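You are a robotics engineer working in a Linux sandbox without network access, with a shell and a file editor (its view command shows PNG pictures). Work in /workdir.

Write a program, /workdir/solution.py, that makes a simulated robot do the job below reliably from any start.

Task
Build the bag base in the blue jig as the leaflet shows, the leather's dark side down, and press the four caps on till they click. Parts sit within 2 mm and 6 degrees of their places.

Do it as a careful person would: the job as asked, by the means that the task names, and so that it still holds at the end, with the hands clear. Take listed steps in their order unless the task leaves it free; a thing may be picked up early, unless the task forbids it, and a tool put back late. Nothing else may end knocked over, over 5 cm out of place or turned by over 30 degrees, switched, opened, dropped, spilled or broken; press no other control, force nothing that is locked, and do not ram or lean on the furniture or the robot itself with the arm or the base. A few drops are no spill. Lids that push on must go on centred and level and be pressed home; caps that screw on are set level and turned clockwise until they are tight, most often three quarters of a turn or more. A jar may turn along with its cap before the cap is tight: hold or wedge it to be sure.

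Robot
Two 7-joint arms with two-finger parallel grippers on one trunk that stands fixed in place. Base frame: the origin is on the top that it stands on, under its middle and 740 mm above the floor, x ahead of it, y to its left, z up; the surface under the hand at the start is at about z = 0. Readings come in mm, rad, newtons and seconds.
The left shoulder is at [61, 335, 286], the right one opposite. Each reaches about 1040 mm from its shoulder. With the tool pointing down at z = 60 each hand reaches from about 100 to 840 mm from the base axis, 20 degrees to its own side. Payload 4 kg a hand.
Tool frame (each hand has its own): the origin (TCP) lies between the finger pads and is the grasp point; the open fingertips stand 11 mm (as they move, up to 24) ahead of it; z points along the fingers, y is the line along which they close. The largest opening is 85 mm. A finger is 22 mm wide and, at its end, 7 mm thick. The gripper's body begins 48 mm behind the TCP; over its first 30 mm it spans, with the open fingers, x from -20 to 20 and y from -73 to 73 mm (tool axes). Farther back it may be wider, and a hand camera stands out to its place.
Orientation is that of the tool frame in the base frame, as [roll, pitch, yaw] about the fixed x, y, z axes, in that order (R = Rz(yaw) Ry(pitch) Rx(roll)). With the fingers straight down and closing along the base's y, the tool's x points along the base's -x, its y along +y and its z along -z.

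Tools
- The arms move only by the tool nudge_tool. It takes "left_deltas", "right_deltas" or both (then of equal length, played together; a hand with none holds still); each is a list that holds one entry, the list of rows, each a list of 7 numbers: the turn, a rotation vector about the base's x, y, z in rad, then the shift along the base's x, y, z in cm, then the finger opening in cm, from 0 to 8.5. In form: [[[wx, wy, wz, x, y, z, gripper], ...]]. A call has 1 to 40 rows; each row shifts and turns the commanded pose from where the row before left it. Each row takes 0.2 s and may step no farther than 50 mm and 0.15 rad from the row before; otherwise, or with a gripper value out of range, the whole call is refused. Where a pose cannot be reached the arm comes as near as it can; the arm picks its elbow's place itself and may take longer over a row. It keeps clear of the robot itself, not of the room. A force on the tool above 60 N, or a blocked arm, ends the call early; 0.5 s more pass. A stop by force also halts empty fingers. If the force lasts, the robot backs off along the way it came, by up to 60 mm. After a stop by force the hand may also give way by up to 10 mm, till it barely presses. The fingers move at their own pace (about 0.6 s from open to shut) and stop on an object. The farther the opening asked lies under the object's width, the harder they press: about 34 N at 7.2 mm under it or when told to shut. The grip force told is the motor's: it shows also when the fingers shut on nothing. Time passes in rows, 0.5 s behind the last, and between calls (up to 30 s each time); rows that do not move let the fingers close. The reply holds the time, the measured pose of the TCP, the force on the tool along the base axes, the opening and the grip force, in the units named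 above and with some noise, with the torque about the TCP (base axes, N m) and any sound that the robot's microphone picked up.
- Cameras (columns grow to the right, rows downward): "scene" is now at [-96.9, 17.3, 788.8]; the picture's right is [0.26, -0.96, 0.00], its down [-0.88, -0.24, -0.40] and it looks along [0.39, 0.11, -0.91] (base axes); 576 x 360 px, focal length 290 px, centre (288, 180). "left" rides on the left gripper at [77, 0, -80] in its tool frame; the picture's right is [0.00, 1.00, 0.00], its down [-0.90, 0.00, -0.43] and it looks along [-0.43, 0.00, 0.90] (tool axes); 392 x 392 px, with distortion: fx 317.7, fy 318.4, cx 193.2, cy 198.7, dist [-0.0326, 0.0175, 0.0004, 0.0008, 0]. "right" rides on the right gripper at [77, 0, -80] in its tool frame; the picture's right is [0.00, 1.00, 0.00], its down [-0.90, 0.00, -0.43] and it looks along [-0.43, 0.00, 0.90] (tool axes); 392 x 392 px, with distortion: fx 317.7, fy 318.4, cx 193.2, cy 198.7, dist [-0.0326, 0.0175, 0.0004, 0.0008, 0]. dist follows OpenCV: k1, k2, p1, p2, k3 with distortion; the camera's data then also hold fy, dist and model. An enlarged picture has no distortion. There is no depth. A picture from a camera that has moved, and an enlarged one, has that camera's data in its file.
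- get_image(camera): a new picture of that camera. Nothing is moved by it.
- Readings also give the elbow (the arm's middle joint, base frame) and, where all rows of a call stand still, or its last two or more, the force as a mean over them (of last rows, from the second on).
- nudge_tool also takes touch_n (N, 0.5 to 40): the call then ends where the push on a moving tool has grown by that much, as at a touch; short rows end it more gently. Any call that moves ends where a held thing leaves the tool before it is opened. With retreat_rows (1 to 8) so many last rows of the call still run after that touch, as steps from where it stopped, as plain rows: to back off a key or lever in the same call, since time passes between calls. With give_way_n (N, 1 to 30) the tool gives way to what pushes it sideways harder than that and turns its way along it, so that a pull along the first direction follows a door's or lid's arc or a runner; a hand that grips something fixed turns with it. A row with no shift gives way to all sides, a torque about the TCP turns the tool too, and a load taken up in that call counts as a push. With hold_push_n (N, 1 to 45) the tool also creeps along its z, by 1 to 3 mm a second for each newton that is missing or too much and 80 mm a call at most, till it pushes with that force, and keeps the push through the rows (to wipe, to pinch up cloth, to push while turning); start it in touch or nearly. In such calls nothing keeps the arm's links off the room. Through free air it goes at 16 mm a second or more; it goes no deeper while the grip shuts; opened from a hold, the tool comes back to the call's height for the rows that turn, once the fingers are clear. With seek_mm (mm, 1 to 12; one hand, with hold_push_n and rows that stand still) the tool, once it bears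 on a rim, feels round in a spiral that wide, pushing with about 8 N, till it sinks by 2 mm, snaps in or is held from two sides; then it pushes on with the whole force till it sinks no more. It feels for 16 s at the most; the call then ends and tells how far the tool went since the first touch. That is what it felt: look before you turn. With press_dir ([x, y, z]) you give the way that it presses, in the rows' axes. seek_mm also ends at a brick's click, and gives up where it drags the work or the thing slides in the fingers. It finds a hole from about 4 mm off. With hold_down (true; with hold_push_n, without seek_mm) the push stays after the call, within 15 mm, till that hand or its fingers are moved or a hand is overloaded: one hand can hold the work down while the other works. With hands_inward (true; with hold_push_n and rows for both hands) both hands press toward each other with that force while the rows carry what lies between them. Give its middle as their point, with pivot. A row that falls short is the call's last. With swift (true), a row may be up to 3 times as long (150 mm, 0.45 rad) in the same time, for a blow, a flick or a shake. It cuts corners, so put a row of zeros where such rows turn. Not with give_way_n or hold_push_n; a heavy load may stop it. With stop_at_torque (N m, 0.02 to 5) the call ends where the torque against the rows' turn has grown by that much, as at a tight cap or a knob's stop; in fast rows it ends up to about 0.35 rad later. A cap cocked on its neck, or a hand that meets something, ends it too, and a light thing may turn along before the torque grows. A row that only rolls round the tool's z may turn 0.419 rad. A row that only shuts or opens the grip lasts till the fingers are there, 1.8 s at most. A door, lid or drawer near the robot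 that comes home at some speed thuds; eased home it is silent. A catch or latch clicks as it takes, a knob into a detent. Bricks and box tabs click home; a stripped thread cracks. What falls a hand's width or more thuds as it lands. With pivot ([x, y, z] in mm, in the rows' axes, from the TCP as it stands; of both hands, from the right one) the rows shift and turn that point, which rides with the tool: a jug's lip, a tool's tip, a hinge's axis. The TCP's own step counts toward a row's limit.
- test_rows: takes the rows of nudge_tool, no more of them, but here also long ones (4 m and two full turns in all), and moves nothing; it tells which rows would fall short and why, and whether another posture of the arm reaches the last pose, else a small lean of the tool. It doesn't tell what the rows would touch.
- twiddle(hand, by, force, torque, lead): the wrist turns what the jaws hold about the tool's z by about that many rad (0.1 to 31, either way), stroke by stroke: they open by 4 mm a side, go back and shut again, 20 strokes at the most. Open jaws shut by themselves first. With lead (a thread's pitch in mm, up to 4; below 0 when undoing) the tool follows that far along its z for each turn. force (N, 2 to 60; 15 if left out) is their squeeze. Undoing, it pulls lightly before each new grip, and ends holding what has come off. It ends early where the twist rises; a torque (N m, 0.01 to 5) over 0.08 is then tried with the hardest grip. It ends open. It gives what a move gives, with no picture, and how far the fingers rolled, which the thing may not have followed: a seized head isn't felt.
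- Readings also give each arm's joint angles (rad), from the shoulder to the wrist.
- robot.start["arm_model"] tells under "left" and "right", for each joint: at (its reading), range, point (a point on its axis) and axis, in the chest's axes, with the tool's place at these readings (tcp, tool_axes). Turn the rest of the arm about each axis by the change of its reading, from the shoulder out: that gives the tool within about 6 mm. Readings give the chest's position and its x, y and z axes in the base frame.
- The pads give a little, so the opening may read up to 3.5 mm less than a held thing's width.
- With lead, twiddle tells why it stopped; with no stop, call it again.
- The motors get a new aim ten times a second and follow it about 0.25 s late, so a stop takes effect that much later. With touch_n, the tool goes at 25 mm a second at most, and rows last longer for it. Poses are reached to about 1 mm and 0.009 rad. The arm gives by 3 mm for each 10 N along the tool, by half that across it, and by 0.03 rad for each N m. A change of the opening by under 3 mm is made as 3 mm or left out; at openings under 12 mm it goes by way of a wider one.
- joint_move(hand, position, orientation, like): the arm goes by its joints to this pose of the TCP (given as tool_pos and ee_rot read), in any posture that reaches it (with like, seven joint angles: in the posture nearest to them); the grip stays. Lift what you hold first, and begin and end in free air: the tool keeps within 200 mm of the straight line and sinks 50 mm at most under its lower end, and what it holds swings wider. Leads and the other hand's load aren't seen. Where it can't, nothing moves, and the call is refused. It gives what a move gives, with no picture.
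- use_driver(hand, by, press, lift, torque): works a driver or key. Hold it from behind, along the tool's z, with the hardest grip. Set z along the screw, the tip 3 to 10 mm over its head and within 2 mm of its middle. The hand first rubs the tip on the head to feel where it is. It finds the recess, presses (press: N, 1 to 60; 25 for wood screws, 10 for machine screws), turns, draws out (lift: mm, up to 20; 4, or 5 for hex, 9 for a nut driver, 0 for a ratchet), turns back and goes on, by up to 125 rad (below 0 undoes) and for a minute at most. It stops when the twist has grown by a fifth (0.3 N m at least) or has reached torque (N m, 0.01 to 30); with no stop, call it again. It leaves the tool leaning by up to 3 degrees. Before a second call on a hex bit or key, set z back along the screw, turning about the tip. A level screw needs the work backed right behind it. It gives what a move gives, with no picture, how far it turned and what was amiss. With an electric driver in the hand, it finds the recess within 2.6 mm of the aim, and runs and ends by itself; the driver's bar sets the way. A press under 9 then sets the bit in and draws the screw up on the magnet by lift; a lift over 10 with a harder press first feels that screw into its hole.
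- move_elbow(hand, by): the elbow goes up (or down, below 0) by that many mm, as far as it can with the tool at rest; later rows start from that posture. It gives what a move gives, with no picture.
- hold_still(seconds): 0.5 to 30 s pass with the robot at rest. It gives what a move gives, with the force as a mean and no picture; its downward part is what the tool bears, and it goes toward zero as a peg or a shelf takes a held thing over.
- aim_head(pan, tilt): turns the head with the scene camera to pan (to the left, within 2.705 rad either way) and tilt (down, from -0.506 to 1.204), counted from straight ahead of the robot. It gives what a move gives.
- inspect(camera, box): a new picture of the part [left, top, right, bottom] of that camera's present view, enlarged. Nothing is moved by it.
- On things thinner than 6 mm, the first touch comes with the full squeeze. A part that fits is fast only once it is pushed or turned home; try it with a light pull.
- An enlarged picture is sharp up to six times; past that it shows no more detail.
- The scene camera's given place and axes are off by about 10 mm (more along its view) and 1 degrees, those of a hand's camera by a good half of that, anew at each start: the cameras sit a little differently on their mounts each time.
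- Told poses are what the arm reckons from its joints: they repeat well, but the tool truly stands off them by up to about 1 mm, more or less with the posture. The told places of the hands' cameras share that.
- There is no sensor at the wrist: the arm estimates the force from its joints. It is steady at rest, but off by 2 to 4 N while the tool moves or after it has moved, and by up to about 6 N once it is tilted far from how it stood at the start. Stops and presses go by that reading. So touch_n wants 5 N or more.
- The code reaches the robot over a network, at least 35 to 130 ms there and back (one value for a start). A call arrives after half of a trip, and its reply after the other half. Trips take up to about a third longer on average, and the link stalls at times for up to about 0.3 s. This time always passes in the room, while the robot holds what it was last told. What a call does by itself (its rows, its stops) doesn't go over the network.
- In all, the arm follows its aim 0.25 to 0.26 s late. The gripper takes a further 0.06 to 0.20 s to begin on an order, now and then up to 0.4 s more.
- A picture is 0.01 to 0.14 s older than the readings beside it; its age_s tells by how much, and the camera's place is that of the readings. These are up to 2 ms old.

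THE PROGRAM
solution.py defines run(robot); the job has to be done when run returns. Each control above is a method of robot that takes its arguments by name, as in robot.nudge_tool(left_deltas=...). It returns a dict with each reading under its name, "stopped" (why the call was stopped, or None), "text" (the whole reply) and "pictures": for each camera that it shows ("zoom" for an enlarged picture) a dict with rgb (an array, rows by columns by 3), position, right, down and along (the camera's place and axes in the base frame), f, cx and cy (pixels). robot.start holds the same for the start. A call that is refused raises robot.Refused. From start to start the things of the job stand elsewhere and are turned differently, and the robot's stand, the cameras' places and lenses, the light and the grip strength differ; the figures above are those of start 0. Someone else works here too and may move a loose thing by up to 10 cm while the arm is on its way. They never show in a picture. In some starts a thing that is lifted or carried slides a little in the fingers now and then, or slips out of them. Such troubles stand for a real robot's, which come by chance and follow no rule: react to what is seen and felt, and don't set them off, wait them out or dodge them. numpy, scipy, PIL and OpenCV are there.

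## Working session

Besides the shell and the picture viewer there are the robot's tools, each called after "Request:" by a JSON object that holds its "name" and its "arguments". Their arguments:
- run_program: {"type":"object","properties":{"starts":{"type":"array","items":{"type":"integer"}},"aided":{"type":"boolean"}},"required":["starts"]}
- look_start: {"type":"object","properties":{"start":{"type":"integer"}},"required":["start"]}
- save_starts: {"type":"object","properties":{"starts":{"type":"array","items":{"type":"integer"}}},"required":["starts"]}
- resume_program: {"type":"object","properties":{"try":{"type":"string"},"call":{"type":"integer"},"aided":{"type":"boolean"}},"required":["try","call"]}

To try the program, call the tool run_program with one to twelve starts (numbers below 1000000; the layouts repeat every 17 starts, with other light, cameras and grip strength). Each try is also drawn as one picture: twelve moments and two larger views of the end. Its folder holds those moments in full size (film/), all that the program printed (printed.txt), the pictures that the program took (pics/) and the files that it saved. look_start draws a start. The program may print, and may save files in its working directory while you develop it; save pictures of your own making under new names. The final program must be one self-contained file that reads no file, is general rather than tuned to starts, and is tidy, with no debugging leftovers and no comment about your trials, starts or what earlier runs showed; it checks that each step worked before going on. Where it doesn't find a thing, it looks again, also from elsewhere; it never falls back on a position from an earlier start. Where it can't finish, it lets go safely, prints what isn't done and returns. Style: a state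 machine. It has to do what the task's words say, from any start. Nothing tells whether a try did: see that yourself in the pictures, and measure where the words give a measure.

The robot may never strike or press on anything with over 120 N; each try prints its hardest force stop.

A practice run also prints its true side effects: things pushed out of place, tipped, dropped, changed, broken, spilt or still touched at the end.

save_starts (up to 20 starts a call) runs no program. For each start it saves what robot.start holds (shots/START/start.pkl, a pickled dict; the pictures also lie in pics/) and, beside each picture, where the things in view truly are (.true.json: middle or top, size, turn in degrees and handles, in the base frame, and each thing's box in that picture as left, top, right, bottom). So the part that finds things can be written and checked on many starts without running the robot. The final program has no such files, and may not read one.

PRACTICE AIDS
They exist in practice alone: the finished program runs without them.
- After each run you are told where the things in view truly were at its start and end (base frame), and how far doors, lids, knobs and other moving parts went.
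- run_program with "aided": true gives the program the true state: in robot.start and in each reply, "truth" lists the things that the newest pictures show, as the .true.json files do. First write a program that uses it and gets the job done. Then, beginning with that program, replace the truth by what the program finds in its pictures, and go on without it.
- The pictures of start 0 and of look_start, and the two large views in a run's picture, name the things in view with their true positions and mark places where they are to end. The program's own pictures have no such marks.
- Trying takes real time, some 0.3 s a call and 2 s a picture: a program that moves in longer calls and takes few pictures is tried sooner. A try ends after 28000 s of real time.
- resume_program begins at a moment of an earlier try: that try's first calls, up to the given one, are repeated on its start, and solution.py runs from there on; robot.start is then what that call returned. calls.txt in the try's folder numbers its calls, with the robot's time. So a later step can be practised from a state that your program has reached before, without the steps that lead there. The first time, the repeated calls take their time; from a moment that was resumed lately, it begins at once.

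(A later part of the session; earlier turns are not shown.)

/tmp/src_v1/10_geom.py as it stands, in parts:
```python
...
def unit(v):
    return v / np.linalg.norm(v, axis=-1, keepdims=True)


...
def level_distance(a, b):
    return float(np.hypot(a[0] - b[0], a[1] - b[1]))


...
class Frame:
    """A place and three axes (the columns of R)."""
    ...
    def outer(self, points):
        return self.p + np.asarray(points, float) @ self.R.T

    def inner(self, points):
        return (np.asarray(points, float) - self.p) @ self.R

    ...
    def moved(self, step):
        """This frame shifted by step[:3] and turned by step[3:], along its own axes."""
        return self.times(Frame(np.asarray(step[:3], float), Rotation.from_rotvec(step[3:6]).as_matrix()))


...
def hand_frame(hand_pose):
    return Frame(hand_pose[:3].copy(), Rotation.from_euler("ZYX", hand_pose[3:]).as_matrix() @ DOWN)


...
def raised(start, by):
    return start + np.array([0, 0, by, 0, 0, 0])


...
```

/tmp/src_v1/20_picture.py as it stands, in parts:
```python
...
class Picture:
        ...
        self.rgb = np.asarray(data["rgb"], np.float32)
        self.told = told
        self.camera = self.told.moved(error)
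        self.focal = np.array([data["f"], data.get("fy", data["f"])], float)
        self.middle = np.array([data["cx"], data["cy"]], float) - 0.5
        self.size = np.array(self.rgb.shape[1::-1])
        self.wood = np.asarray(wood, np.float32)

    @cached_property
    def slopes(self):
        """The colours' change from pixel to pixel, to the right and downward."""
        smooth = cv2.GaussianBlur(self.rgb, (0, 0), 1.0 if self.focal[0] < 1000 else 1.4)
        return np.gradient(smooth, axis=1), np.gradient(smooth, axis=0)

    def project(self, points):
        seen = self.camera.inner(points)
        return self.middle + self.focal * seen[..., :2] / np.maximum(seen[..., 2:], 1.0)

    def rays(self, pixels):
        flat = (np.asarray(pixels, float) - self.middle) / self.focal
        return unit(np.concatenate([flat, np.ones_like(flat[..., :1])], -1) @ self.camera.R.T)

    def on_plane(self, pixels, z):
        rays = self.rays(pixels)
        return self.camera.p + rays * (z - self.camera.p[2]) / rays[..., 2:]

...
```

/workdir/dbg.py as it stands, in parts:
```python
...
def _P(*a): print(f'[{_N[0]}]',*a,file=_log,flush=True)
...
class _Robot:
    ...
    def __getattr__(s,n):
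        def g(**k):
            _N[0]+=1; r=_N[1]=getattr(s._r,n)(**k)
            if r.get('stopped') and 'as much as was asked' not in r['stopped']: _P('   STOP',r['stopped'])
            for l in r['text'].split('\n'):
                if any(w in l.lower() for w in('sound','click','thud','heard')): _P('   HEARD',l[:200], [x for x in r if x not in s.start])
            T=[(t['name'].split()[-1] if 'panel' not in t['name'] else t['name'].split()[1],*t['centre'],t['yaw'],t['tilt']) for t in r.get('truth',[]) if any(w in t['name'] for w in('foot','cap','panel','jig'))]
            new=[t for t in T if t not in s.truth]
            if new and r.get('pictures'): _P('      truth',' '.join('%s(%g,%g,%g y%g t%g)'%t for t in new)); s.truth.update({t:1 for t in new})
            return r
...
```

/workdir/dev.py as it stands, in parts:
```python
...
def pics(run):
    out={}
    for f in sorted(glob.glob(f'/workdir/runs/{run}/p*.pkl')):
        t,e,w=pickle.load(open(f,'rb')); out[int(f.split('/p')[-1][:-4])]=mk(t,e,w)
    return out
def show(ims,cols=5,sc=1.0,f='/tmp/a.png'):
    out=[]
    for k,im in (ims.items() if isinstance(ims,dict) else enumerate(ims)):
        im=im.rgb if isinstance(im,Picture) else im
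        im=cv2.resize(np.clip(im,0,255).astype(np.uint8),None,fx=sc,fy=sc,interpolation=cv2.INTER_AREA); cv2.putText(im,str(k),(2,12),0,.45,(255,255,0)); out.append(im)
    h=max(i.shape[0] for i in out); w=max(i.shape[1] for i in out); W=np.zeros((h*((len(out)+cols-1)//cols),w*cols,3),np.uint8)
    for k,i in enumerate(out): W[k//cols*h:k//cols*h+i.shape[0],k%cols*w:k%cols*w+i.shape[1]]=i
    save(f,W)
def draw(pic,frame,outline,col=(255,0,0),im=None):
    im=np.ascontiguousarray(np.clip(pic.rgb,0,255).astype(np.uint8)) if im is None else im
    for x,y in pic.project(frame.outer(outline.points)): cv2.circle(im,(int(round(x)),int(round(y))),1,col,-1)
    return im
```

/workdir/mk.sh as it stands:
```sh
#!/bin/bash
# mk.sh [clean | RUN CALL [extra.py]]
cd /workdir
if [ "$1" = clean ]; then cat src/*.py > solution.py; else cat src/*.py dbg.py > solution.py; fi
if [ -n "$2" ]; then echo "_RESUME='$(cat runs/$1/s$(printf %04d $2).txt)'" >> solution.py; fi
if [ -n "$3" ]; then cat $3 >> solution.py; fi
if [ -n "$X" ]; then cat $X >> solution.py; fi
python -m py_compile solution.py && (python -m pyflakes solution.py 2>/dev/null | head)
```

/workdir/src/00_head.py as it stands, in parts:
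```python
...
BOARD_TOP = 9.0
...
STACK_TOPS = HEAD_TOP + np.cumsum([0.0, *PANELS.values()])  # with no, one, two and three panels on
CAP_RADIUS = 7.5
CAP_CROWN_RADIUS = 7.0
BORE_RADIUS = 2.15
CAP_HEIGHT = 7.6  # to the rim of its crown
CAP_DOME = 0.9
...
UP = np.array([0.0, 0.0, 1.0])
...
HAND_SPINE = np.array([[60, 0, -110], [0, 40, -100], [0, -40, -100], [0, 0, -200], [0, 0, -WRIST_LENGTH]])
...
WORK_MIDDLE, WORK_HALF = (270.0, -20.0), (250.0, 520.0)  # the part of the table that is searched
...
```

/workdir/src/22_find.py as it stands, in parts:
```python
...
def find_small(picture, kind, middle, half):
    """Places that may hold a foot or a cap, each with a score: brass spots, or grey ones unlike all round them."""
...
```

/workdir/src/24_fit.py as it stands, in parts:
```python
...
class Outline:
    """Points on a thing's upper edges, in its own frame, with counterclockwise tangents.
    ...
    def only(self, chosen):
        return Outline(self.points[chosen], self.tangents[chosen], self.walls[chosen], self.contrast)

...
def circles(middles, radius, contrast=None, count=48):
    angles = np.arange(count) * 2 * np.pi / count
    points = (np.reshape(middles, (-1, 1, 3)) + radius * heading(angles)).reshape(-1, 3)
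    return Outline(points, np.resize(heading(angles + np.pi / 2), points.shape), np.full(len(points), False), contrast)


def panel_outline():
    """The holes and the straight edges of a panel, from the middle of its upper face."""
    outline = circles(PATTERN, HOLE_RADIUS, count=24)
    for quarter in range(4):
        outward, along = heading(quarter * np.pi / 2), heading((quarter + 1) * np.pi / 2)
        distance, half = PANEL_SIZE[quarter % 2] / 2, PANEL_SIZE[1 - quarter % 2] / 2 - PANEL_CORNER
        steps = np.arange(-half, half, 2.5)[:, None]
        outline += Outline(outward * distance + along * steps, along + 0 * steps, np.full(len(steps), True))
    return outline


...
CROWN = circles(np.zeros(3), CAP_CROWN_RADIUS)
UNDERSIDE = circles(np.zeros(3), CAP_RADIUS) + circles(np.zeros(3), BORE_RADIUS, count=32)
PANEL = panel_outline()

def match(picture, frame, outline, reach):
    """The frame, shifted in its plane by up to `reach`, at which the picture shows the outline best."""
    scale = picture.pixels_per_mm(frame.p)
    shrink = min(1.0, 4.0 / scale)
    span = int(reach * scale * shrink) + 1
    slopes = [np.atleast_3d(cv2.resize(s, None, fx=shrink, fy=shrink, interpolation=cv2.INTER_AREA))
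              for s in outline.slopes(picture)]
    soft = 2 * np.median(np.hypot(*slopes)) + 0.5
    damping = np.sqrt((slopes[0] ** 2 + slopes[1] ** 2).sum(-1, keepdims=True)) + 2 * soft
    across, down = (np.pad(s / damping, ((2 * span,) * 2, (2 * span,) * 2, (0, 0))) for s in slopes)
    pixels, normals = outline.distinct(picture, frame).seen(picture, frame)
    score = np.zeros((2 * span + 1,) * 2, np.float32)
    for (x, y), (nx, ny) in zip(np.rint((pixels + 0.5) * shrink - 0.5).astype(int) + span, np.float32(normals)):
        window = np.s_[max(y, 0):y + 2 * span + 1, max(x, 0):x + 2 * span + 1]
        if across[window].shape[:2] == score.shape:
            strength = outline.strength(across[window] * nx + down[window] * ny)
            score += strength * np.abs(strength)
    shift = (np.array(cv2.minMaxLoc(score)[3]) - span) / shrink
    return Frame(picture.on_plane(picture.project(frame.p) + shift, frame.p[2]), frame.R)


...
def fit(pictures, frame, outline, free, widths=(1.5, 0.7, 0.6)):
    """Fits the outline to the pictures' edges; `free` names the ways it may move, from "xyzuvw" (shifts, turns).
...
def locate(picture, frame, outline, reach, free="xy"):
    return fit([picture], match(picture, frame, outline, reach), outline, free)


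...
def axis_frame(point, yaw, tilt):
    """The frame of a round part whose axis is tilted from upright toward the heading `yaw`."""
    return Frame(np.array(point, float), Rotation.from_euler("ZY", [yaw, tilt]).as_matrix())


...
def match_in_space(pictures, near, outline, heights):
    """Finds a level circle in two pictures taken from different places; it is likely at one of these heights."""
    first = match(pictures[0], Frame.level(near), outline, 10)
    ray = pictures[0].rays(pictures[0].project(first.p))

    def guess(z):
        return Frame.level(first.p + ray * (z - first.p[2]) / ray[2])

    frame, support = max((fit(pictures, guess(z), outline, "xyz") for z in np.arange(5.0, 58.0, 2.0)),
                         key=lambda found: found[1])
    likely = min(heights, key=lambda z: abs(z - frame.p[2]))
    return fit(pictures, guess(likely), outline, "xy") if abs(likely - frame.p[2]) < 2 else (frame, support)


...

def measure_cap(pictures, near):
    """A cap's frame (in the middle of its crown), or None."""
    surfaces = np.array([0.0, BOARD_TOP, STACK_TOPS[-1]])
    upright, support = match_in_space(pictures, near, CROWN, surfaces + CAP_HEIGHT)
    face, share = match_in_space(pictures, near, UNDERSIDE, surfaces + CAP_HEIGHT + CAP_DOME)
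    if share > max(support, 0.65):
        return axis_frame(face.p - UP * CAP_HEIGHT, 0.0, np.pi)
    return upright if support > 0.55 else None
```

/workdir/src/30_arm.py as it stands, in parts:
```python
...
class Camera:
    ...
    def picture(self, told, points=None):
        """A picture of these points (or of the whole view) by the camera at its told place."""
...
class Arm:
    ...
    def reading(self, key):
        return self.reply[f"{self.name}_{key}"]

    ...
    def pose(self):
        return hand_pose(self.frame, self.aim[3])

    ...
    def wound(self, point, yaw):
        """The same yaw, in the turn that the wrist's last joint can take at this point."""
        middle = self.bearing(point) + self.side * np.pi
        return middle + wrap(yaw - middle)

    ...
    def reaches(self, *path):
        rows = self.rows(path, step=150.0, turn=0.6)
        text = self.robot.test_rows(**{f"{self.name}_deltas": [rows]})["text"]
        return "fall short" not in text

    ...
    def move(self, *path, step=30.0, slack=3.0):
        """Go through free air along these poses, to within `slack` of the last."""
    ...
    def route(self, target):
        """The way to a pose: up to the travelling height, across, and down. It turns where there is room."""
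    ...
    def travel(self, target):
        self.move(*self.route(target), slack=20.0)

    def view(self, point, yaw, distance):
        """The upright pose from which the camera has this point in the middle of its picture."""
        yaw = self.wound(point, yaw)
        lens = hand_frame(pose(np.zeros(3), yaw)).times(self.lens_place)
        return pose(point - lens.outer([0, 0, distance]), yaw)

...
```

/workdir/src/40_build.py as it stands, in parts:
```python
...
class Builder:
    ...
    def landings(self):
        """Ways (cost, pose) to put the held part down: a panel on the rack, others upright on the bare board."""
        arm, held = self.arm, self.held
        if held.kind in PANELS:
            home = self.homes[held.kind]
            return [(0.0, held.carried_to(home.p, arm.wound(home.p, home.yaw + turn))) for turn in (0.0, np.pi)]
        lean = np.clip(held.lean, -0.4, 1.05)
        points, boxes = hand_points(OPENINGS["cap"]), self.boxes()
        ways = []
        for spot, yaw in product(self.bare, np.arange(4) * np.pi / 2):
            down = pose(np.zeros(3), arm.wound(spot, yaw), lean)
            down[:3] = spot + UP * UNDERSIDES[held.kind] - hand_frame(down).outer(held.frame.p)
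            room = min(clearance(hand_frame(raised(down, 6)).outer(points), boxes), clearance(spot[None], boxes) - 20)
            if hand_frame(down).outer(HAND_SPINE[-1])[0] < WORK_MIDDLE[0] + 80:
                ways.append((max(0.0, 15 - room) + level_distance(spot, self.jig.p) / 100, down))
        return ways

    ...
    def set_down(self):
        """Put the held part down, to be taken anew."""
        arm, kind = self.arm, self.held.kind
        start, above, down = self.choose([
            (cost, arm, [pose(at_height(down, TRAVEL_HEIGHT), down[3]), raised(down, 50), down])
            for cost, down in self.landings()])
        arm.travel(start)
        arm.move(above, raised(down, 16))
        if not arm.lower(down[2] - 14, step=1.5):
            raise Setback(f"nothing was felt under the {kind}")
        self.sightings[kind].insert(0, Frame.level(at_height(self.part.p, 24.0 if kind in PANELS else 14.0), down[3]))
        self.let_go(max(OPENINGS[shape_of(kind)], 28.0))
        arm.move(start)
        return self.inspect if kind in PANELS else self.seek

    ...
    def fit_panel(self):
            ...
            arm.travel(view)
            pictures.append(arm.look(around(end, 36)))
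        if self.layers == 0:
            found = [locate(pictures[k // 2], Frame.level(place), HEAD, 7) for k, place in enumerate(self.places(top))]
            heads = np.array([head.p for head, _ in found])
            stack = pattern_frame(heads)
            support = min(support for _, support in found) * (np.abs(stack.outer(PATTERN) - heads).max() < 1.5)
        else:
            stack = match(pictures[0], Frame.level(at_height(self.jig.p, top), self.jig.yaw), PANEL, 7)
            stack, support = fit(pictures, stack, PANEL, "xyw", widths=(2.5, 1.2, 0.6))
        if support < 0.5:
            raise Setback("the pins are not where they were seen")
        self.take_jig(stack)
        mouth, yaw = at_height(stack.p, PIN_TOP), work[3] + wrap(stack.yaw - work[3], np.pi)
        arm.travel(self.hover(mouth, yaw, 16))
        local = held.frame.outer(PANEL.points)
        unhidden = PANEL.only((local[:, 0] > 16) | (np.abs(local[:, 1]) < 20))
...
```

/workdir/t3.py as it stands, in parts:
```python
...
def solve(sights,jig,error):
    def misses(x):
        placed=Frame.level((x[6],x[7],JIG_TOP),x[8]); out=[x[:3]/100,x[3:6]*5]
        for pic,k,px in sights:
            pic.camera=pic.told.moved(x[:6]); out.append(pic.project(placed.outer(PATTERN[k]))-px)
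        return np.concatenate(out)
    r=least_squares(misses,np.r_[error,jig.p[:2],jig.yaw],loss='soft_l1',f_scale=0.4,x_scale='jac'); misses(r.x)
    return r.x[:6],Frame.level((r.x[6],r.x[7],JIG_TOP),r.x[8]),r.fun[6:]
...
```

View /tmp/a.png

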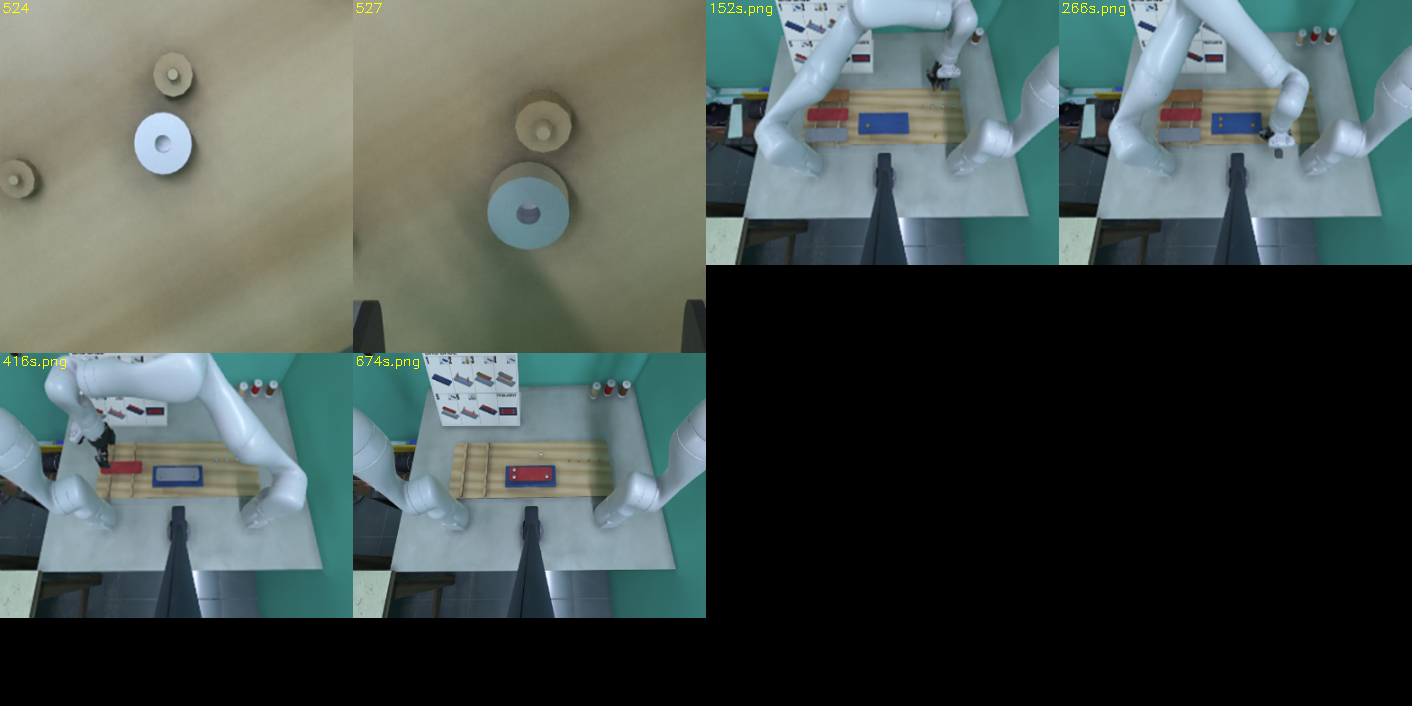

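```bash
cd /workdir && python - <<'E'
def sub(f,a,b,n=1):
    s=open(f).read(); assert s.count(a)>=1,(f,a); open(f,'w').write(s.replace(a,b) if n==0 else s.replace(a,b,n))
sub('dbg.py','''            for l in r['text'].split('\\n'):
''','''            if 'left_elbow' in r:
                with open('elbow.txt','a') as f: print(_N[0],*r['left_elbow'],*r['right_elbow'],*r['left_tool_pos'],*r['right_tool_pos'],*r['left_joint angles'],*r['right_joint angles'],file=f)
            for l in r['text'].split('\\n'):
''')
E
cat > /tmp/x1.py <<'E'
def _first(b,state):
    def go():
        arm=b.arm
        for (x,y,yaw) in ((320,-3,-1.57),(320,100,-1.57),(320,-150,-3.14),(320,-150,-4.71),(150,150,-1.57),(330,-100,-2.2),(330,0,-2.2),(330,50,-1.0),(320,100,-3.14)):
            yaw=arm.wound((x,y,0),yaw)
            start=pose((x,y,100),yaw)
            path=[pose((x,y,100),yaw,l) for l in (0.35,0.7,1.05)]
            if not arm.reaches(*arm.route(start),*path): _P('no',x,y,yaw); continue
            arm.travel(start)
            _P(x,y,round(yaw,2),'elbow',arm.reading('elbow'))
            try:
                for p in path:
                    arm.move(p); _P('    ',p[4],'elbow',arm.reading('elbow'),np.array(arm.reading('joint angles')), round(np.linalg.norm(hand_frame(p).outer(HAND_SPINE[-1])-arm.shoulder)))
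                    if arm.reading('elbow')[2]<420: break
                arm.move(start)
            except Setback as e: _P(e)
        return None
    return go
E
./mk.sh 022_start2 518 /tmp/x1.py
```

```text
(no output)
```

Request:
{"name": "resume_program", "arguments": {"try": "022_start2", "call": 518}}

```text
start 2: the program ran to its end; ended at 679 s after 35 calls; force stops 0; side effects: none; picture: runs/024_start2/film.png
truly, at the start (base frame, mm): brown leather panel middle [348.0, 273.0, 23.0], turned -90.0 degrees; grey stiffener panel middle [172.0, 273.0, 23.0], turned -90.0 degrees; red lining panel middle [260.0, 273.0, 23.0], turned -90.0 degrees; brass bag foot middle [165.0, -238.0, 21.0], turned 81.0 degrees; brass bag foot middle [373.0, -256.0, 21.0], turned -48.0 degrees; silver rivet cap middle [290.0, -337.0, 19.0], turned -90.0 degrees; bag base leaflet middle [572.0, 265.0, 133.0], turned -91.0 degrees; thread spool middle [635.0, -357.0, 32.0], turned -90.0 degrees; thread spool middle [650.0, -437.0, 32.0], turned -90.0 degrees; bag base board middle [260.0, 3.0, 11.0], turned -90.0 degrees; thread spool middle [640.0, -517.0, 32.0], turned -90.0 degrees; blue base jig middle [220.0, 3.0, 19.0], turned -90.0 degrees
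truly, at the end (base frame, mm): brown leather panel middle [220.0, 3.0, 34.0], turned -91.0 degrees; grey stiffener panel middle [220.0, 3.0, 37.0], turned -91.0 degrees; red lining panel middle [220.0, 3.0, 40.0], turned -91.0 degrees; brass bag foot middle [235.0, -72.0, 35.0], turned 110.0 degrees; silver rivet cap middle [205.0, -72.0, 48.0], turned -90.0 degrees; silver rivet cap middle [236.0, 79.0, 47.0], turned -67.0 degrees; silver rivet cap middle [206.0, 78.0, 47.0], turned -64.0 degrees; bag base board middle [260.0, 3.0, 11.0], turned -90.0 degrees; blue base jig middle [220.0, 3.0, 19.0], turned -90.0 degrees; bag base leaflet middle [572.0, 265.0, 133.0], turned -91.0 degrees
```

```bash
cd /workdir && cut -c1-200 runs/024_start2/log.txt
```

```text
[522] 320 -3 -1.57 elbow [232.0, -210.8, 650.8]
[523]      0.35 elbow [246.9, -296.0, 661.0] [ 0.22  0.48 -0.62  2.14  0.06  0.36  0.77] 359
[524]      0.7 elbow [331.0, -422.1, 594.0] [-0.3   0.76 -1.    2.36  0.08 -0.04  1.05] 290
[525]    STOP stopped in row 3 (right hand): the arm was blocked (upper arm on something outside); the commanded pose is now the measured one
[525] the right arm was stopped: stopped in row 3 (right hand): the arm was blocked (upper arm on something outside); the commanded pose is now the measured one
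[527] 320 100 -1.57 elbow [220.9, -134.0, 622.0]
[528]      0.35 elbow [243.0, -211.0, 646.0] [ 0.6   0.55 -0.4   1.92 -0.02  0.43  0.67] 429
[529]      0.7 elbow [339.0, -312.2, 599.9] [ 0.09  0.74 -0.85  2.19 -0.04 -0.07  0.94] 344
[530]      1.05 elbow [437.0, -414.0, 453.0] [-0.2   1.18 -1.03  2.34  0.23 -0.42  1.13] 295
[532] no 320 -150 -3.14
[534] 320 -150 -4.71 elbow [124.0, -187.9, 677.0]
[535]      0.35 elbow [94.9, -88.9, 629.0] [ 1.46  0.6   0.88  2.   -0.21  0.95 -2.05] 413
[536]      0.7 elbow [83.0, -3.9, 551.1] [ 1.52  0.88  0.88  1.77 -0.12  1.23 -2.2 ] 479
[537]      1.05 elbow [81.9, 54.0, 456.2] [ 1.53  1.14  0.85  1.55 -0.04  1.5  -2.27] 538
[539] no 150 150 -1.5700000000000003
[540] no 330 -100 -2.2
[541] no 330 0 -2.2
[543] 330 50 -1.0 elbow [231.9, -169.9, 635.1]
[544]      0.35 elbow [290.9, -252.0, 629.1] [ 0.35  0.63 -0.53  1.82 -0.06  0.69  1.41] 454
[545]      0.7 elbow [370.1, -348.0, 569.9] [-0.03  0.84 -0.8   1.87 -0.23  0.63  1.75] 438
[546]      1.05 elbow [429.0, -437.0, 457.0] [-0.26  1.16 -0.95  1.84 -0.29  0.68  2.02] 446
[549] 320 100 -3.14 elbow [152.9, -93.0, 621.0]
[550]      0.35 elbow [56.0, -79.9, 625.0] [ 1.61  0.63  0.55  1.79  0.02  0.65 -1.19] 474
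[551]      0.7 elbow [-40.0, -55.0, 587.9] [ 1.94  0.76  0.72  1.91  0.43  0.53 -1.77] 441
[552]      1.05 elbow [-8.1, -15.0, 557.0] [ 1.8   0.87  0.24  1.92  1.21  0.95 -2.68] 435
```

```bash
cd /workdir && python - <<'E'
def sub(f,a,b,n=1):
    s=open(f).read(); assert s.count(a)>=1,(f,a); open(f,'w').write(s.replace(a,b) if n==0 else s.replace(a,b,n))
sub('src/30_arm.py','''    def view(self, point''','''    def swing(self, target):
        """Go to a pose with another lean in stages, keeping the elbow up and so away from the room."""
        start = self.aim
        stages = int(abs(target[4] - start[4]) / 0.3) + 1
        for stage in range(stages):
            self.move(start + (target - start) * (stage + 1) / stages)
            if stages > 1:
                with suppress(self.robot.Refused):
                    self.reply = self.robot.move_elbow(hand=self.name, by=150.0)

    def view(self, point''')
sub('src/40_build.py','''        arm.move(above, raised(down, 16))
''','''        arm.swing(above)
        arm.move(raised(down, 16))
''')
sub('src/40_build.py','''        arm.move(start)
        return self.inspect if''','''        arm.swing(start)
        return self.inspect if''')
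sub('src/40_build.py','''            if hand_frame(down).outer(HAND_SPINE[-1])[0] < WORK_MIDDLE[0] + 80:
                ways.append((max(0.0, 15 - room) + level_distance(spot, self.jig.p) / 100, down))
''','''            wrist = hand_frame(down).outer(HAND_SPINE[-1])
            folded = max(0.0, 380 - np.linalg.norm(wrist - arm.shoulder))
            if wrist[0] < WORK_MIDDLE[0] + 80:
                ways.append((max(0.0, 15 - room) + (level_distance(spot, self.jig.p) + 2 * folded) / 100, down))
''')
E
cat > /tmp/x1.py <<'E'
MOST_SETBACKS=3
E
./mk.sh 022_start2 518 /tmp/x1.py
```

```text
(no output)
```

Request:
{"name": "resume_program", "arguments": {"try": "022_start2", "call": 518, "aided": true}}

```text
start 2: the program ran to its end; ended at 756 s after 105 calls; force stops 0; side effects: none; picture: runs/025_start2/film.png
truly, at the start (base frame, mm): brown leather panel middle [348.0, 273.0, 23.0], turned -90.0 degrees; grey stiffener panel middle [172.0, 273.0, 23.0], turned -90.0 degrees; red lining panel middle [260.0, 273.0, 23.0], turned -90.0 degrees; brass bag foot middle [165.0, -238.0, 21.0], turned 81.0 degrees; brass bag foot middle [373.0, -256.0, 21.0], turned -48.0 degrees; silver rivet cap middle [290.0, -337.0, 19.0], turned -90.0 degrees; bag base leaflet middle [572.0, 265.0, 133.0], turned -91.0 degrees; thread spool middle [635.0, -357.0, 32.0], turned -90.0 degrees; thread spool middle [650.0, -437.0, 32.0], turned -90.0 degrees; bag base board middle [260.0, 3.0, 11.0], turned -90.0 degrees; thread spool middle [640.0, -517.0, 32.0], turned -90.0 degrees; blue base jig middle [220.0, 3.0, 19.0], turned -90.0 degrees
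truly, at the end (base frame, mm): brown leather panel middle [220.0, 3.0, 34.0], turned -91.0 degrees; red lining panel middle [220.0, 3.0, 40.0], turned -91.0 degrees; silver rivet cap middle [320.0, 8.0, 16.0], turned -5.0 degrees; bag base leaflet middle [572.0, 265.0, 133.0], turned -91.0 degrees
Setback: the fingers missed the cap
Setback: the cap could not be measured
Setback: the cap could not be measured
Not done: 0 feet, 0 panels and 1 caps are still to be fitted.
```

```bash
cd /workdir && grep -v "fit x\|locate\|'leather" runs/025_start2/log.txt | cut -c1-170 | tail -n +8 | head -50; awk '$1>532&&$1<556{print $1,$5,$6,$7,"|",$11,$12,$13}' runs/025_start2/elbow.txt | tr '\n' ';'; python -c "
from dev import *
Q=pics('025_start2')
show({k:Q[k] for k in Q if k>530 and Q[k].rgb.shape[1]==392},cols=4,sc=0.8)
"
```

```text
[528]    choose 1 right [ 302.21 -246.49   23.54   -0.52    0.      0.  ]
[530]    settle 1 [ 302.21 -246.49   33.54   -0.52    0.      0.  ] [ 0.37 -0.21 -0.64 -2.99 -5.   -1.59]
[531]    lower 23.54 False [ 302.04 -246.67   23.3    -0.53   -0.     -0.  ] [0.2, -0.3, 1.1] 24.0
[532]    grip (0.0,) 0.0 21.7
[532] !! Setback the fingers missed the cap
[532] == recover right 636.8 4 3 3 
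[534]    grip (10.0,) 10.0 0.0
[535] == survey right 641.0 4 3 3 
[546]     find_slab jig -> F([220.   4.  24.] yaw 90.87 tilt 0.0)
[546] == inspect right 646.6 4 3 3 
[548]    choose 2 right [209.18   4.2  111.49   0.02   0.     0.  ]
[551]     find_slab jig -> F([220.   4.  24.] yaw 90.07 tilt 0.0)
[551] == seek right 657.8 4 3 3 
[552]    choose 1 right [ 308.   -245.      7.9    -0.52    0.      0.  ]
[558]     match_in_space -> (F([ 302.35 -246.47   30.98] yaw 0.00 tilt 0.0), 0.60)
[558]     match_in_space -> (F([ 302.9  -247.38   17.5 ] yaw 0.00 tilt 0.0), 0.83)
[558]     measure_cap -> F([ 302.9  -247.38    9.9 ] yaw 180.00 tilt 180.0)
[558] == grasp right 666.0 4 3 3 
[559]    choose 1 right [ 302.9  -247.38   13.8    -1.05   -0.3     0.  ]
[561]    settle 1 [ 302.9  -247.38   23.8    -1.05   -0.3     0.  ] [-0.26  0.21 -0.55 -1.4   3.    1.59]
[562]    lower 13.80 False [ 303.04 -247.07   13.75   -1.05   -0.3     0.  ] [2.3, 0.3, 1.6] 24.4
[563]    grip (0.0,) 14.8 26.7
[564] == set_down right 674.0 4 3 3 F([1.93 0.   3.36] yaw 0.00 tilt 17.3)
[565]    choose 1 right [320.     3.88  16.6   -4.71   1.05   0.  ]
[576]    lower 2.60 True [320.06   3.69  18.74  -4.71   1.05  -0.  ] [0.6, -0.9, -0.2] 14.4
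[578]    grip (28.0,) 28.3 0.1
[587] == seek right 707.2 4 3 3 
[588]    choose 1 right [320.06  -0.18   7.9   -4.71   0.     0.  ]
[591]       truth cap(320,8,16 y-5 t85)
[594]     match_in_space -> (F([320.27   6.17  49.6 ] yaw 0.00 tilt 0.0), 0.20)
[594]     match_in_space -> (F([322.09  10.     3.31] yaw 0.00 tilt 0.0), 0.26)
[594]     measure_cap -> None
[594] !! Setback the cap could not be measured
[594] == recover right 712.5 4 3 3 
[596]    grip (50.4,) 50.4 0.0
[597] == survey right 717.0 4 3 3 
[608]     find_slab jig -> F([220.   4.  24.] yaw 90.87 tilt 0.0)
[608] == inspect right 726.9 4 3 3 
[610]    choose 2 right [209.18   4.2  111.49   0.02   0.     0.  ]
[613]     find_slab jig -> F([220.   2.  24.] yaw 90.07 tilt 0.0)
[613] == seek right 738.8 4 3 3 
[614]    choose 1 right [322.    12.     7.9   -2.62   0.     0.  ]
[620]     match_in_space -> (F([325.64  12.09  54.77] yaw 0.00 tilt 0.0), 0.31)
[620]     match_in_space -> (F([320.23  10.78   4.29] yaw 0.00 tilt 0.0), 0.23)
[620]     measure_cap -> None
[620] !! Setback the cap could not be measured
[620] == give_up right 748.5 4 3 3 
533 261.0 -334.0 656.0 | 302.0 -246.7 47.2;534 261.0 -334.0 656.0 | 302.0 -246.6 47.2;535 209.1 -367.8 677.9 | 302.1 -246.6 93.7;537 116.2 -360.1 701.9 | 419.8 -418.7 453.3;538 117.9 -356.1 702.0 | 419.9 -420.3 453.9;539 117.9 -356.1 702.0 | 420.0 -420.3 453.8;547 112.2 -325.0 703.1 | 280.3 -120.6 223.7;549 240.1 -229.0 652.1 | 210.1 4.4 135.5;550 240.0 -229.1 653.0 | 210.3 4.2 135.8;553 208.9 -398.0 674.1 | 359.7 -274.7 117.9;554 208.9 -398.0 674.1 | 359.8 -274.7 118.0;
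```

View /tmp/a.png

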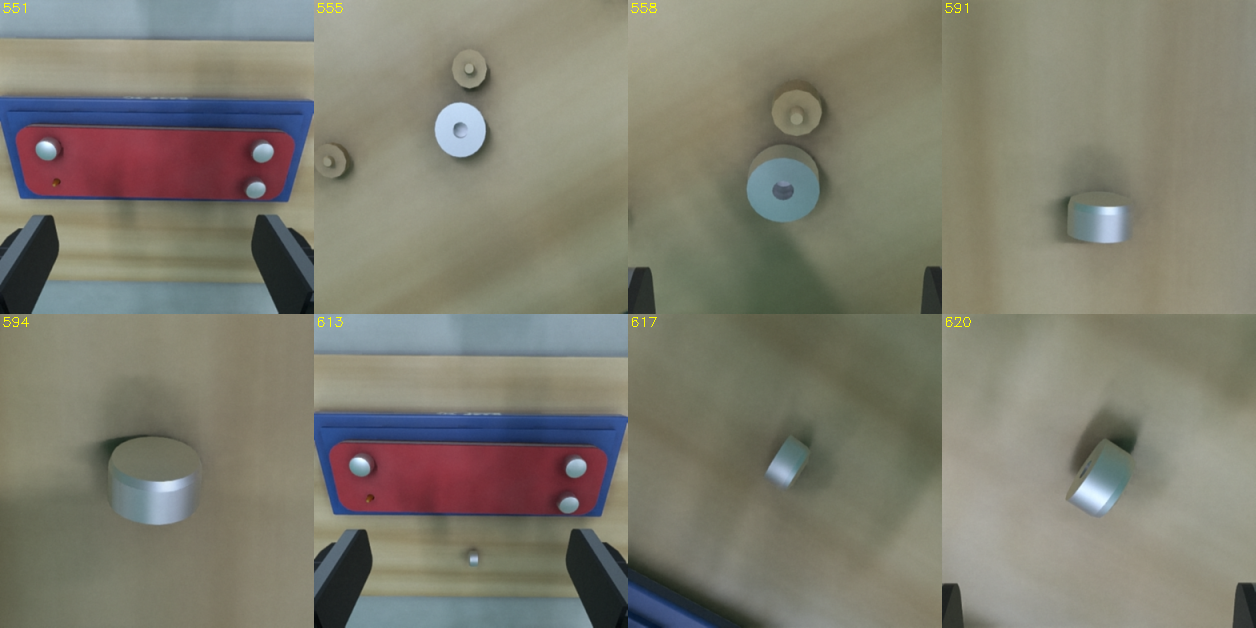

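```bash
cd /workdir && python - <<'E'
def sub(f,a,b,n=1):
    s=open(f).read(); assert s.count(a)>=1,(f,a); open(f,'w').write(s.replace(a,b) if n==0 else s.replace(a,b,n))
def between(f,a,b,new):
    s=open(f).read(); i=s.index(a); j=s.index(b,i) if b else len(s); open(f,'w').write(s[:i]+new+s[j:])
F='src/24_fit.py'
sub(F,'def panel_outline():','''class Drum(Outline):
    """The outline of a cap in any position: its rims and its bore where they show, and its flanks."""

    def distinct(self, picture, frame):
        eye = unit(frame.inner(picture.camera.p) + UP * CAP_HEIGHT / 2)
        outline = circles(-UP * CAP_HEIGHT, BORE_RADIUS, count=24).only(np.full(24, eye[2] < -0.2))
        for z, radius, face in ((0.0, CAP_CROWN_RADIUS, 1), (-CAP_HEIGHT, CAP_RADIUS, -1)):
            rim = circles(UP * z, radius)
            outline += rim.only((rim.points[:, :2] @ eye[:2] > 0) | (face * eye[2] > 0.1))
        if abs(eye[2]) < 0.9:
            across, steps = unit(np.cross(eye, UP)) * CAP_RADIUS, np.arange(1.5, CAP_HEIGHT - 0.5, 0.8)[:, None]
            for side in (1, -1):
                outline += Outline(side * across - UP * steps, UP + 0 * steps, np.full(len(steps), False))
        return outline.distinct(picture, frame)


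def panel_outline():''')
sub(F,'PANEL = panel_outline()','DRUM = Drum(CROWN.points, CROWN.tangents, CROWN.walls)\nPANEL = panel_outline()')
sub(F,'''    return fit(pictures, guess(likely), outline, "xy") if abs(likely - frame.p[2]) < 2 else (frame, support)''',
'''    return fit(pictures, guess(likely), outline, "xy")[0] if abs(likely - frame.p[2]) < 2 else frame, support''')
between(F,'def measure_cap(',None,'''def fit_drum(pictures, near):
    """Lays a tilted or lying cap's outline on two pictures. Gives its frame and the support."""
    found = []
    for tilt, yaw in product((0.5, np.pi / 2, np.pi - 0.5), np.arange(16) * np.pi / 8):
        frame = axis_frame(near, yaw, tilt).moved([0, 0, CAP_HEIGHT / 2, 0, 0, 0])
        frame, support = locate(pictures[0], frame, DRUM, 8, "xyzuv")
        found.append((support, frame))
    fits = []
    for _, frame in sorted(found, key=lambda item: -item[0])[:6]:
        ray = frame.p - pictures[0].camera.p
        for z in np.arange(5.0, 58.0, 4.0):
            fits.append(fit(pictures, Frame(frame.p + ray * (z - frame.p[2]) / ray[2], frame.R), DRUM, "xyzuv"))
    frame, _ = max(fits, key=lambda item: item[1])
    turned = frame.moved([0, 0, -CAP_HEIGHT, np.pi, 0, 0])
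    return max((fit(pictures, way, DRUM, "xyzuv") for way in (frame, turned)), key=lambda item: item[1])


def measure_cap(pictures, near):
    """A cap's frame (in the middle of its crown), or None."""
    surfaces = np.array([0.0, BOARD_TOP, STACK_TOPS[-1]])
    upright, support = match_in_space(pictures, near, CROWN, surfaces + CAP_HEIGHT)
    face, share = match_in_space(pictures, near, UNDERSIDE, surfaces + CAP_HEIGHT + CAP_DOME)
    found = [(upright, support), (axis_frame(face.p - UP * CAP_HEIGHT, 0.0, np.pi), share)]
    if max(support, share) < 0.7:
        found.append(fit_drum(pictures, near))
    frame, support = max(found, key=lambda item: item[1])
    return frame if support > 0.5 else None


''')
E
cat > /tmp/t.py <<'E'
from dev import *
import time
Q=pics('025_start2');P=pics('022_start8');R=pics('022_start2')
ims=[]
for p,n in (([Q[591],Q[594]],(320,8,14)),([Q[617],Q[620]],(320,8,14)),([Q[524],Q[527]],(303,-248,14)),([P[388],P[391]],(290,-287,14)),([R[654],R[657]],(388,-330,14))):
    n=np.array(n,float); t=time.time()
    print([round(match_in_space(p,n,o,[0])[1],2) for o in (CROWN,UNDERSIDE)],round(time.time()-t,1),end=' ')
    f,s=fit_drum(p,n); print(f.outer([0,0,-3.8]),f.R[:,2],round(s,2),round(time.time()-t,1), round(fit(p,f.moved([0,0,-7.6,np.pi,0,0]),DRUM,'xyzuv')[1],2))
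    for q in p:
        im=draw(q,f,DRUM.distinct(q,f)); c=q.project(f.p).astype(int).clip(80,310); ims.append(im[c[1]-80:c[1]+80,c[0]-80:c[0]+80])
show(ims,cols=5,sc=1.6)
E
PYTHONPATH=. python /tmp/t.py
```

```text
Traceback (most recent call last):
  File "/tmp/t.py", line 1, in <module>
    from dev import *
  File "/workdir/dev.py", line 1, in <module>
    import glob, json, pickle, numpy as np, cv2
ModuleNotFoundError: No module named 'cv2'
```

View /tmp/a.png

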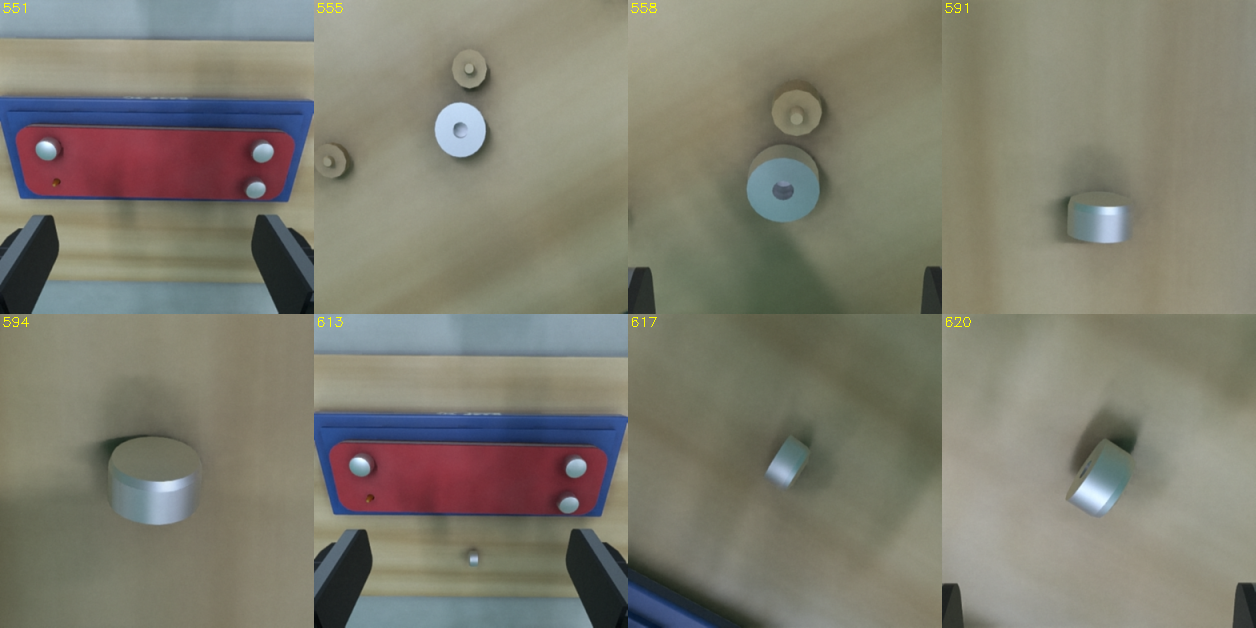

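```bash
cd /workdir && python -c "exec(open('/tmp/t.py').read())"
```

```text
[0.29, 0.26] 1.1 [322.78  10.28  18.13] [-0.   -0.99 -0.14] 0.41 5.4 0.33
[0.31, 0.24] 1.1 [322.06   8.86  15.58] [ 0.06  0.99 -0.09] 0.46 5.4 0.45
[0.58, 0.93] 1.0 [ 302.51 -247.21   14.68] [-0.02  0.01 -1.  ] 0.8 5.3 0.67
[0.81, 0.45] 0.9 [ 290.05 -286.89   18.46] [-0.01  0.01  1.  ] 0.76 5.0 0.41
[0.26, 0.24] 1.0 [ 385.95 -325.77   56.97] [ 1.   -0.   -0.08] 0.4 5.3 0.31
```

View /tmp/a.png

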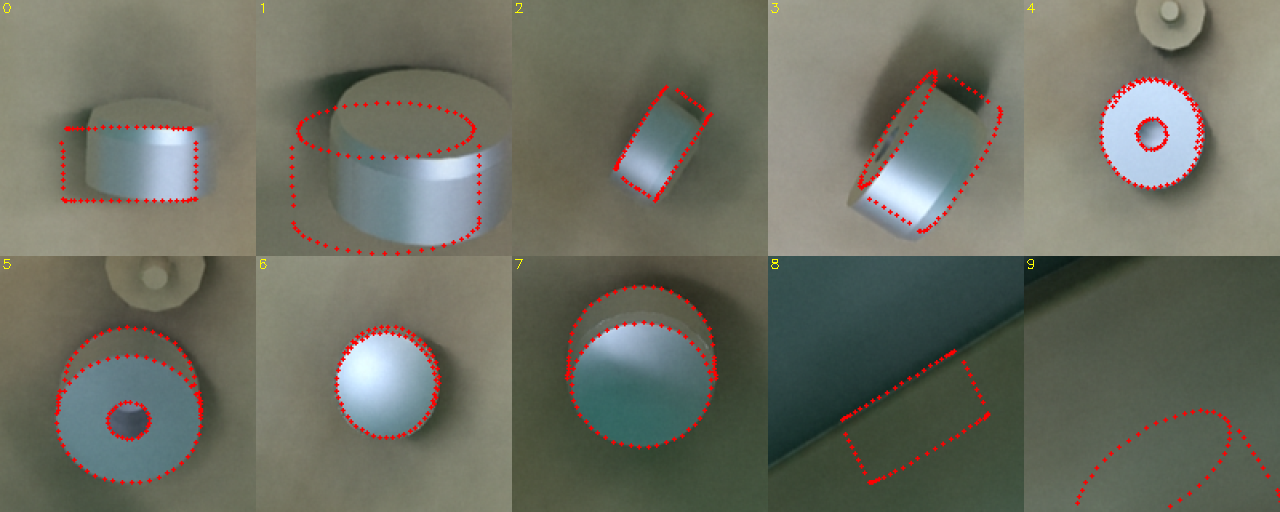

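```bash
cd /workdir && python - <<'E'
def sub(f,a,b,n=1):
    s=open(f).read(); assert s.count(a)>=1,(f,a); open(f,'w').write(s.replace(a,b) if n==0 else s.replace(a,b,n))
def between(f,a,b,new):
    s=open(f).read(); i=s.index(a); j=s.index(b,i) if b else len(s); open(f,'w').write(s[:i]+new+s[j:])
F='src/24_fit.py'
sub('src/20_picture.py','''    def project(self''','''    @cached_property
    def sharp_slopes(self):
        """The same, without the soft changes of shade and gloss."""
        return [slope - cv2.GaussianBlur(slope, (0, 0), 2.5) for slope in self.slopes]

    def project(self''')
sub(F,'''        return outline.distinct(picture, frame)


def panel_outline''','''        return outline.distinct(picture, frame)

    def slopes(self, picture):
        return picture.sharp_slopes


def panel_outline''')
sub(F,'''at which the picture shows the outline best."""''','''at which the picture shows the outline best, and a score."""''')
sub(F,'''    return Frame(picture.on_plane(picture.project(frame.p) + shift, frame.p[2]), frame.R)
''','''    return Frame(picture.on_plane(picture.project(frame.p) + shift, frame.p[2]), frame.R), float(score.max())
''')
sub(F,'match(picture, frame, outline, reach), outline, free)','match(picture, frame, outline, reach)[0], outline, free)')
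sub(F,'    first = match(pictures[0]','    first, _ = match(pictures[0]')
sub('src/40_build.py','stack = match(pictures[0]','stack, _ = match(pictures[0]')
between(F,'def fit_drum(','def measure_cap','''def crossing(pictures, points):
    """The point nearest to the rays from each picture's camera through its point."""
    rays = [unit(point - picture.camera.p) for picture, point in zip(pictures, points)]
    across = [np.eye(3) - np.outer(ray, ray) for ray in rays]
    return np.linalg.solve(sum(across), sum(a @ point for a, point in zip(across, points)))


def fit_drum(pictures, near):
    """Lays a tilted or lying cap's outline on two pictures. Gives its frame and the support."""
    guesses = []
    for tilt, yaw in product((0.5, 1.5, np.pi - 0.5), np.arange(24) * np.pi / 12):
        frame = axis_frame(near, yaw, tilt).moved([0, 0, CAP_HEIGHT / 2, 0, 0, 0])
        frames, scores = zip(*(match(picture, frame, DRUM, 14) for picture in pictures))
        guesses.append((sum(scores), Frame(crossing(pictures, [found.p for found in frames]), frame.R)))
    guesses.sort(key=lambda guess: -guess[0])
    return max((fit(pictures, frame, DRUM, "xyzuv", widths=(1.0, 0.7, 0.6)) for _, frame in guesses[:12]),
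               key=lambda found: found[1])


''')
E
python -c "exec(open('/tmp/t.py').read())"
```

```text
[0.29, 0.26] 1.1 [319.89   8.77  17.36] [-0.05 -0.99  0.09] 0.75 5.4 0.48
[0.31, 0.24] 1.1 [320.29   8.99  15.95] [-0.06 -0.99  0.09] 0.8 5.7 0.72
[0.58, 0.93] 1.0 [ 302.69 -247.09   14.63] [ 0.03  0.04 -1.  ] 0.85 5.6 0.67
[0.81, 0.45] 1.0 [ 290.1  -287.32   16.7 ] [-0.11 -0.06 -0.99] 0.48 5.4 0.75
[0.26, 0.24] 1.0 [ 396.24 -334.26   46.7 ] [-0.07  0.36 -0.93] 0.28 5.6 0.22
```

View /tmp/a.png

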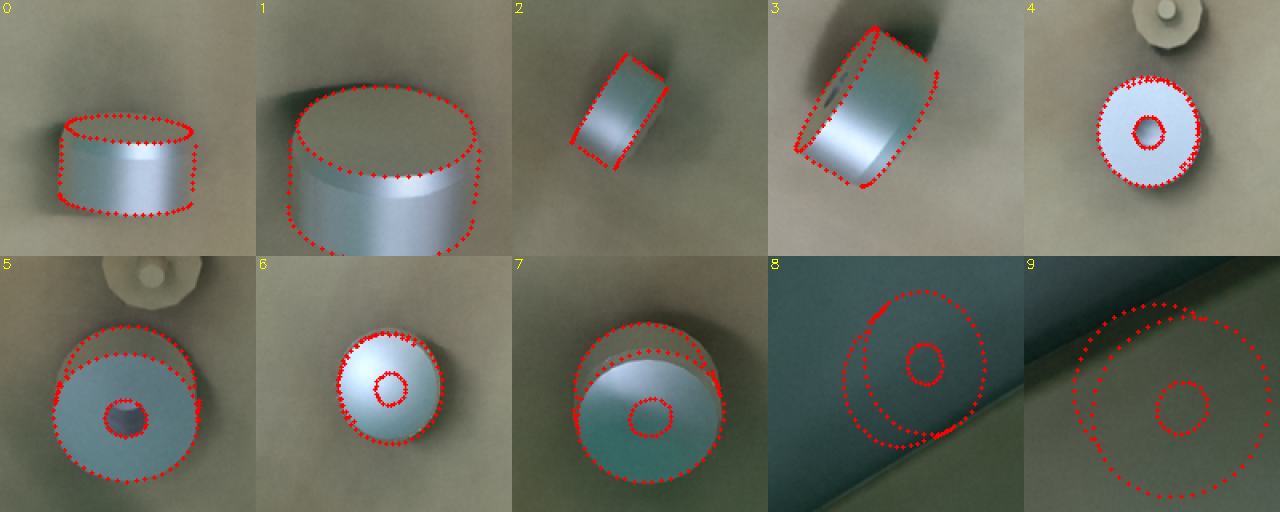

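```bash
cd /workdir && python - <<'E'
def sub(f,a,b,n=1):
    s=open(f).read(); assert s.count(a)>=1,(f,a); open(f,'w').write(s.replace(a,b) if n==0 else s.replace(a,b,n))
sub('src/24_fit.py','''    return max((fit(pictures, frame, DRUM, "xyzuv", widths=(1.0, 0.7, 0.6)) for _, frame in guesses[:12]),
               key=lambda found: found[1])
''','''    ways = [way for _, frame in guesses[:10] for way in (frame, frame.moved([0, 0, -CAP_HEIGHT, np.pi, 0, 0]))]
    return max((fit(pictures, way, DRUM, "xyzuv", widths=(1.0, 0.7, 0.6)) for way in ways), key=lambda found: found[1])
''')
E
python -c "exec(open('/tmp/t.py').read())"; python -c "
from dev import *
P=pics('022_start8')
for k in (340,362,416): print([(round(float(s),2),p) for s,p in find_small(P[k],'cap',np.array([220,-47,45.]),130.) if abs(p[0]-220)<42 and abs(p[1]+47)<117])
"
```

```text
[0.29, 0.26] 1.1 [319.89   8.77  17.36] [-0.05 -0.99  0.09] 0.75 5.5 0.48
[0.31, 0.24] 1.1 [320.29   8.99  15.95] [-0.06 -0.99  0.09] 0.8 5.7 0.72
[0.58, 0.93] 1.0 [ 302.69 -247.09   14.63] [ 0.03  0.04 -1.  ] 0.85 5.7 0.67
[0.81, 0.45] 0.9 [ 290.03 -286.87   18.48] [-0.01  0.01  1.  ] 0.78 5.4 0.4
[0.26, 0.24] 1.0 [ 399.45 -332.33   54.62] [ 1.    0.07 -0.04] 0.29 5.5 0.23
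[(0.85, array([ 253., -132.,   45.])), (0.83, array([ 254., -122.,   45.])), (0.87, array([255.,  31.,  45.]))]
[(0.89, array([ 255., -120.,   45.])), (0.86, array([254.,  32.,  45.]))]
[(0.85, array([ 254., -131.,   45.])), (0.84, array([ 255., -121.,   45.])), (1.0, array([203.,  30.,  45.])), (0.87, array([255.,  31.,  45.]))]
```

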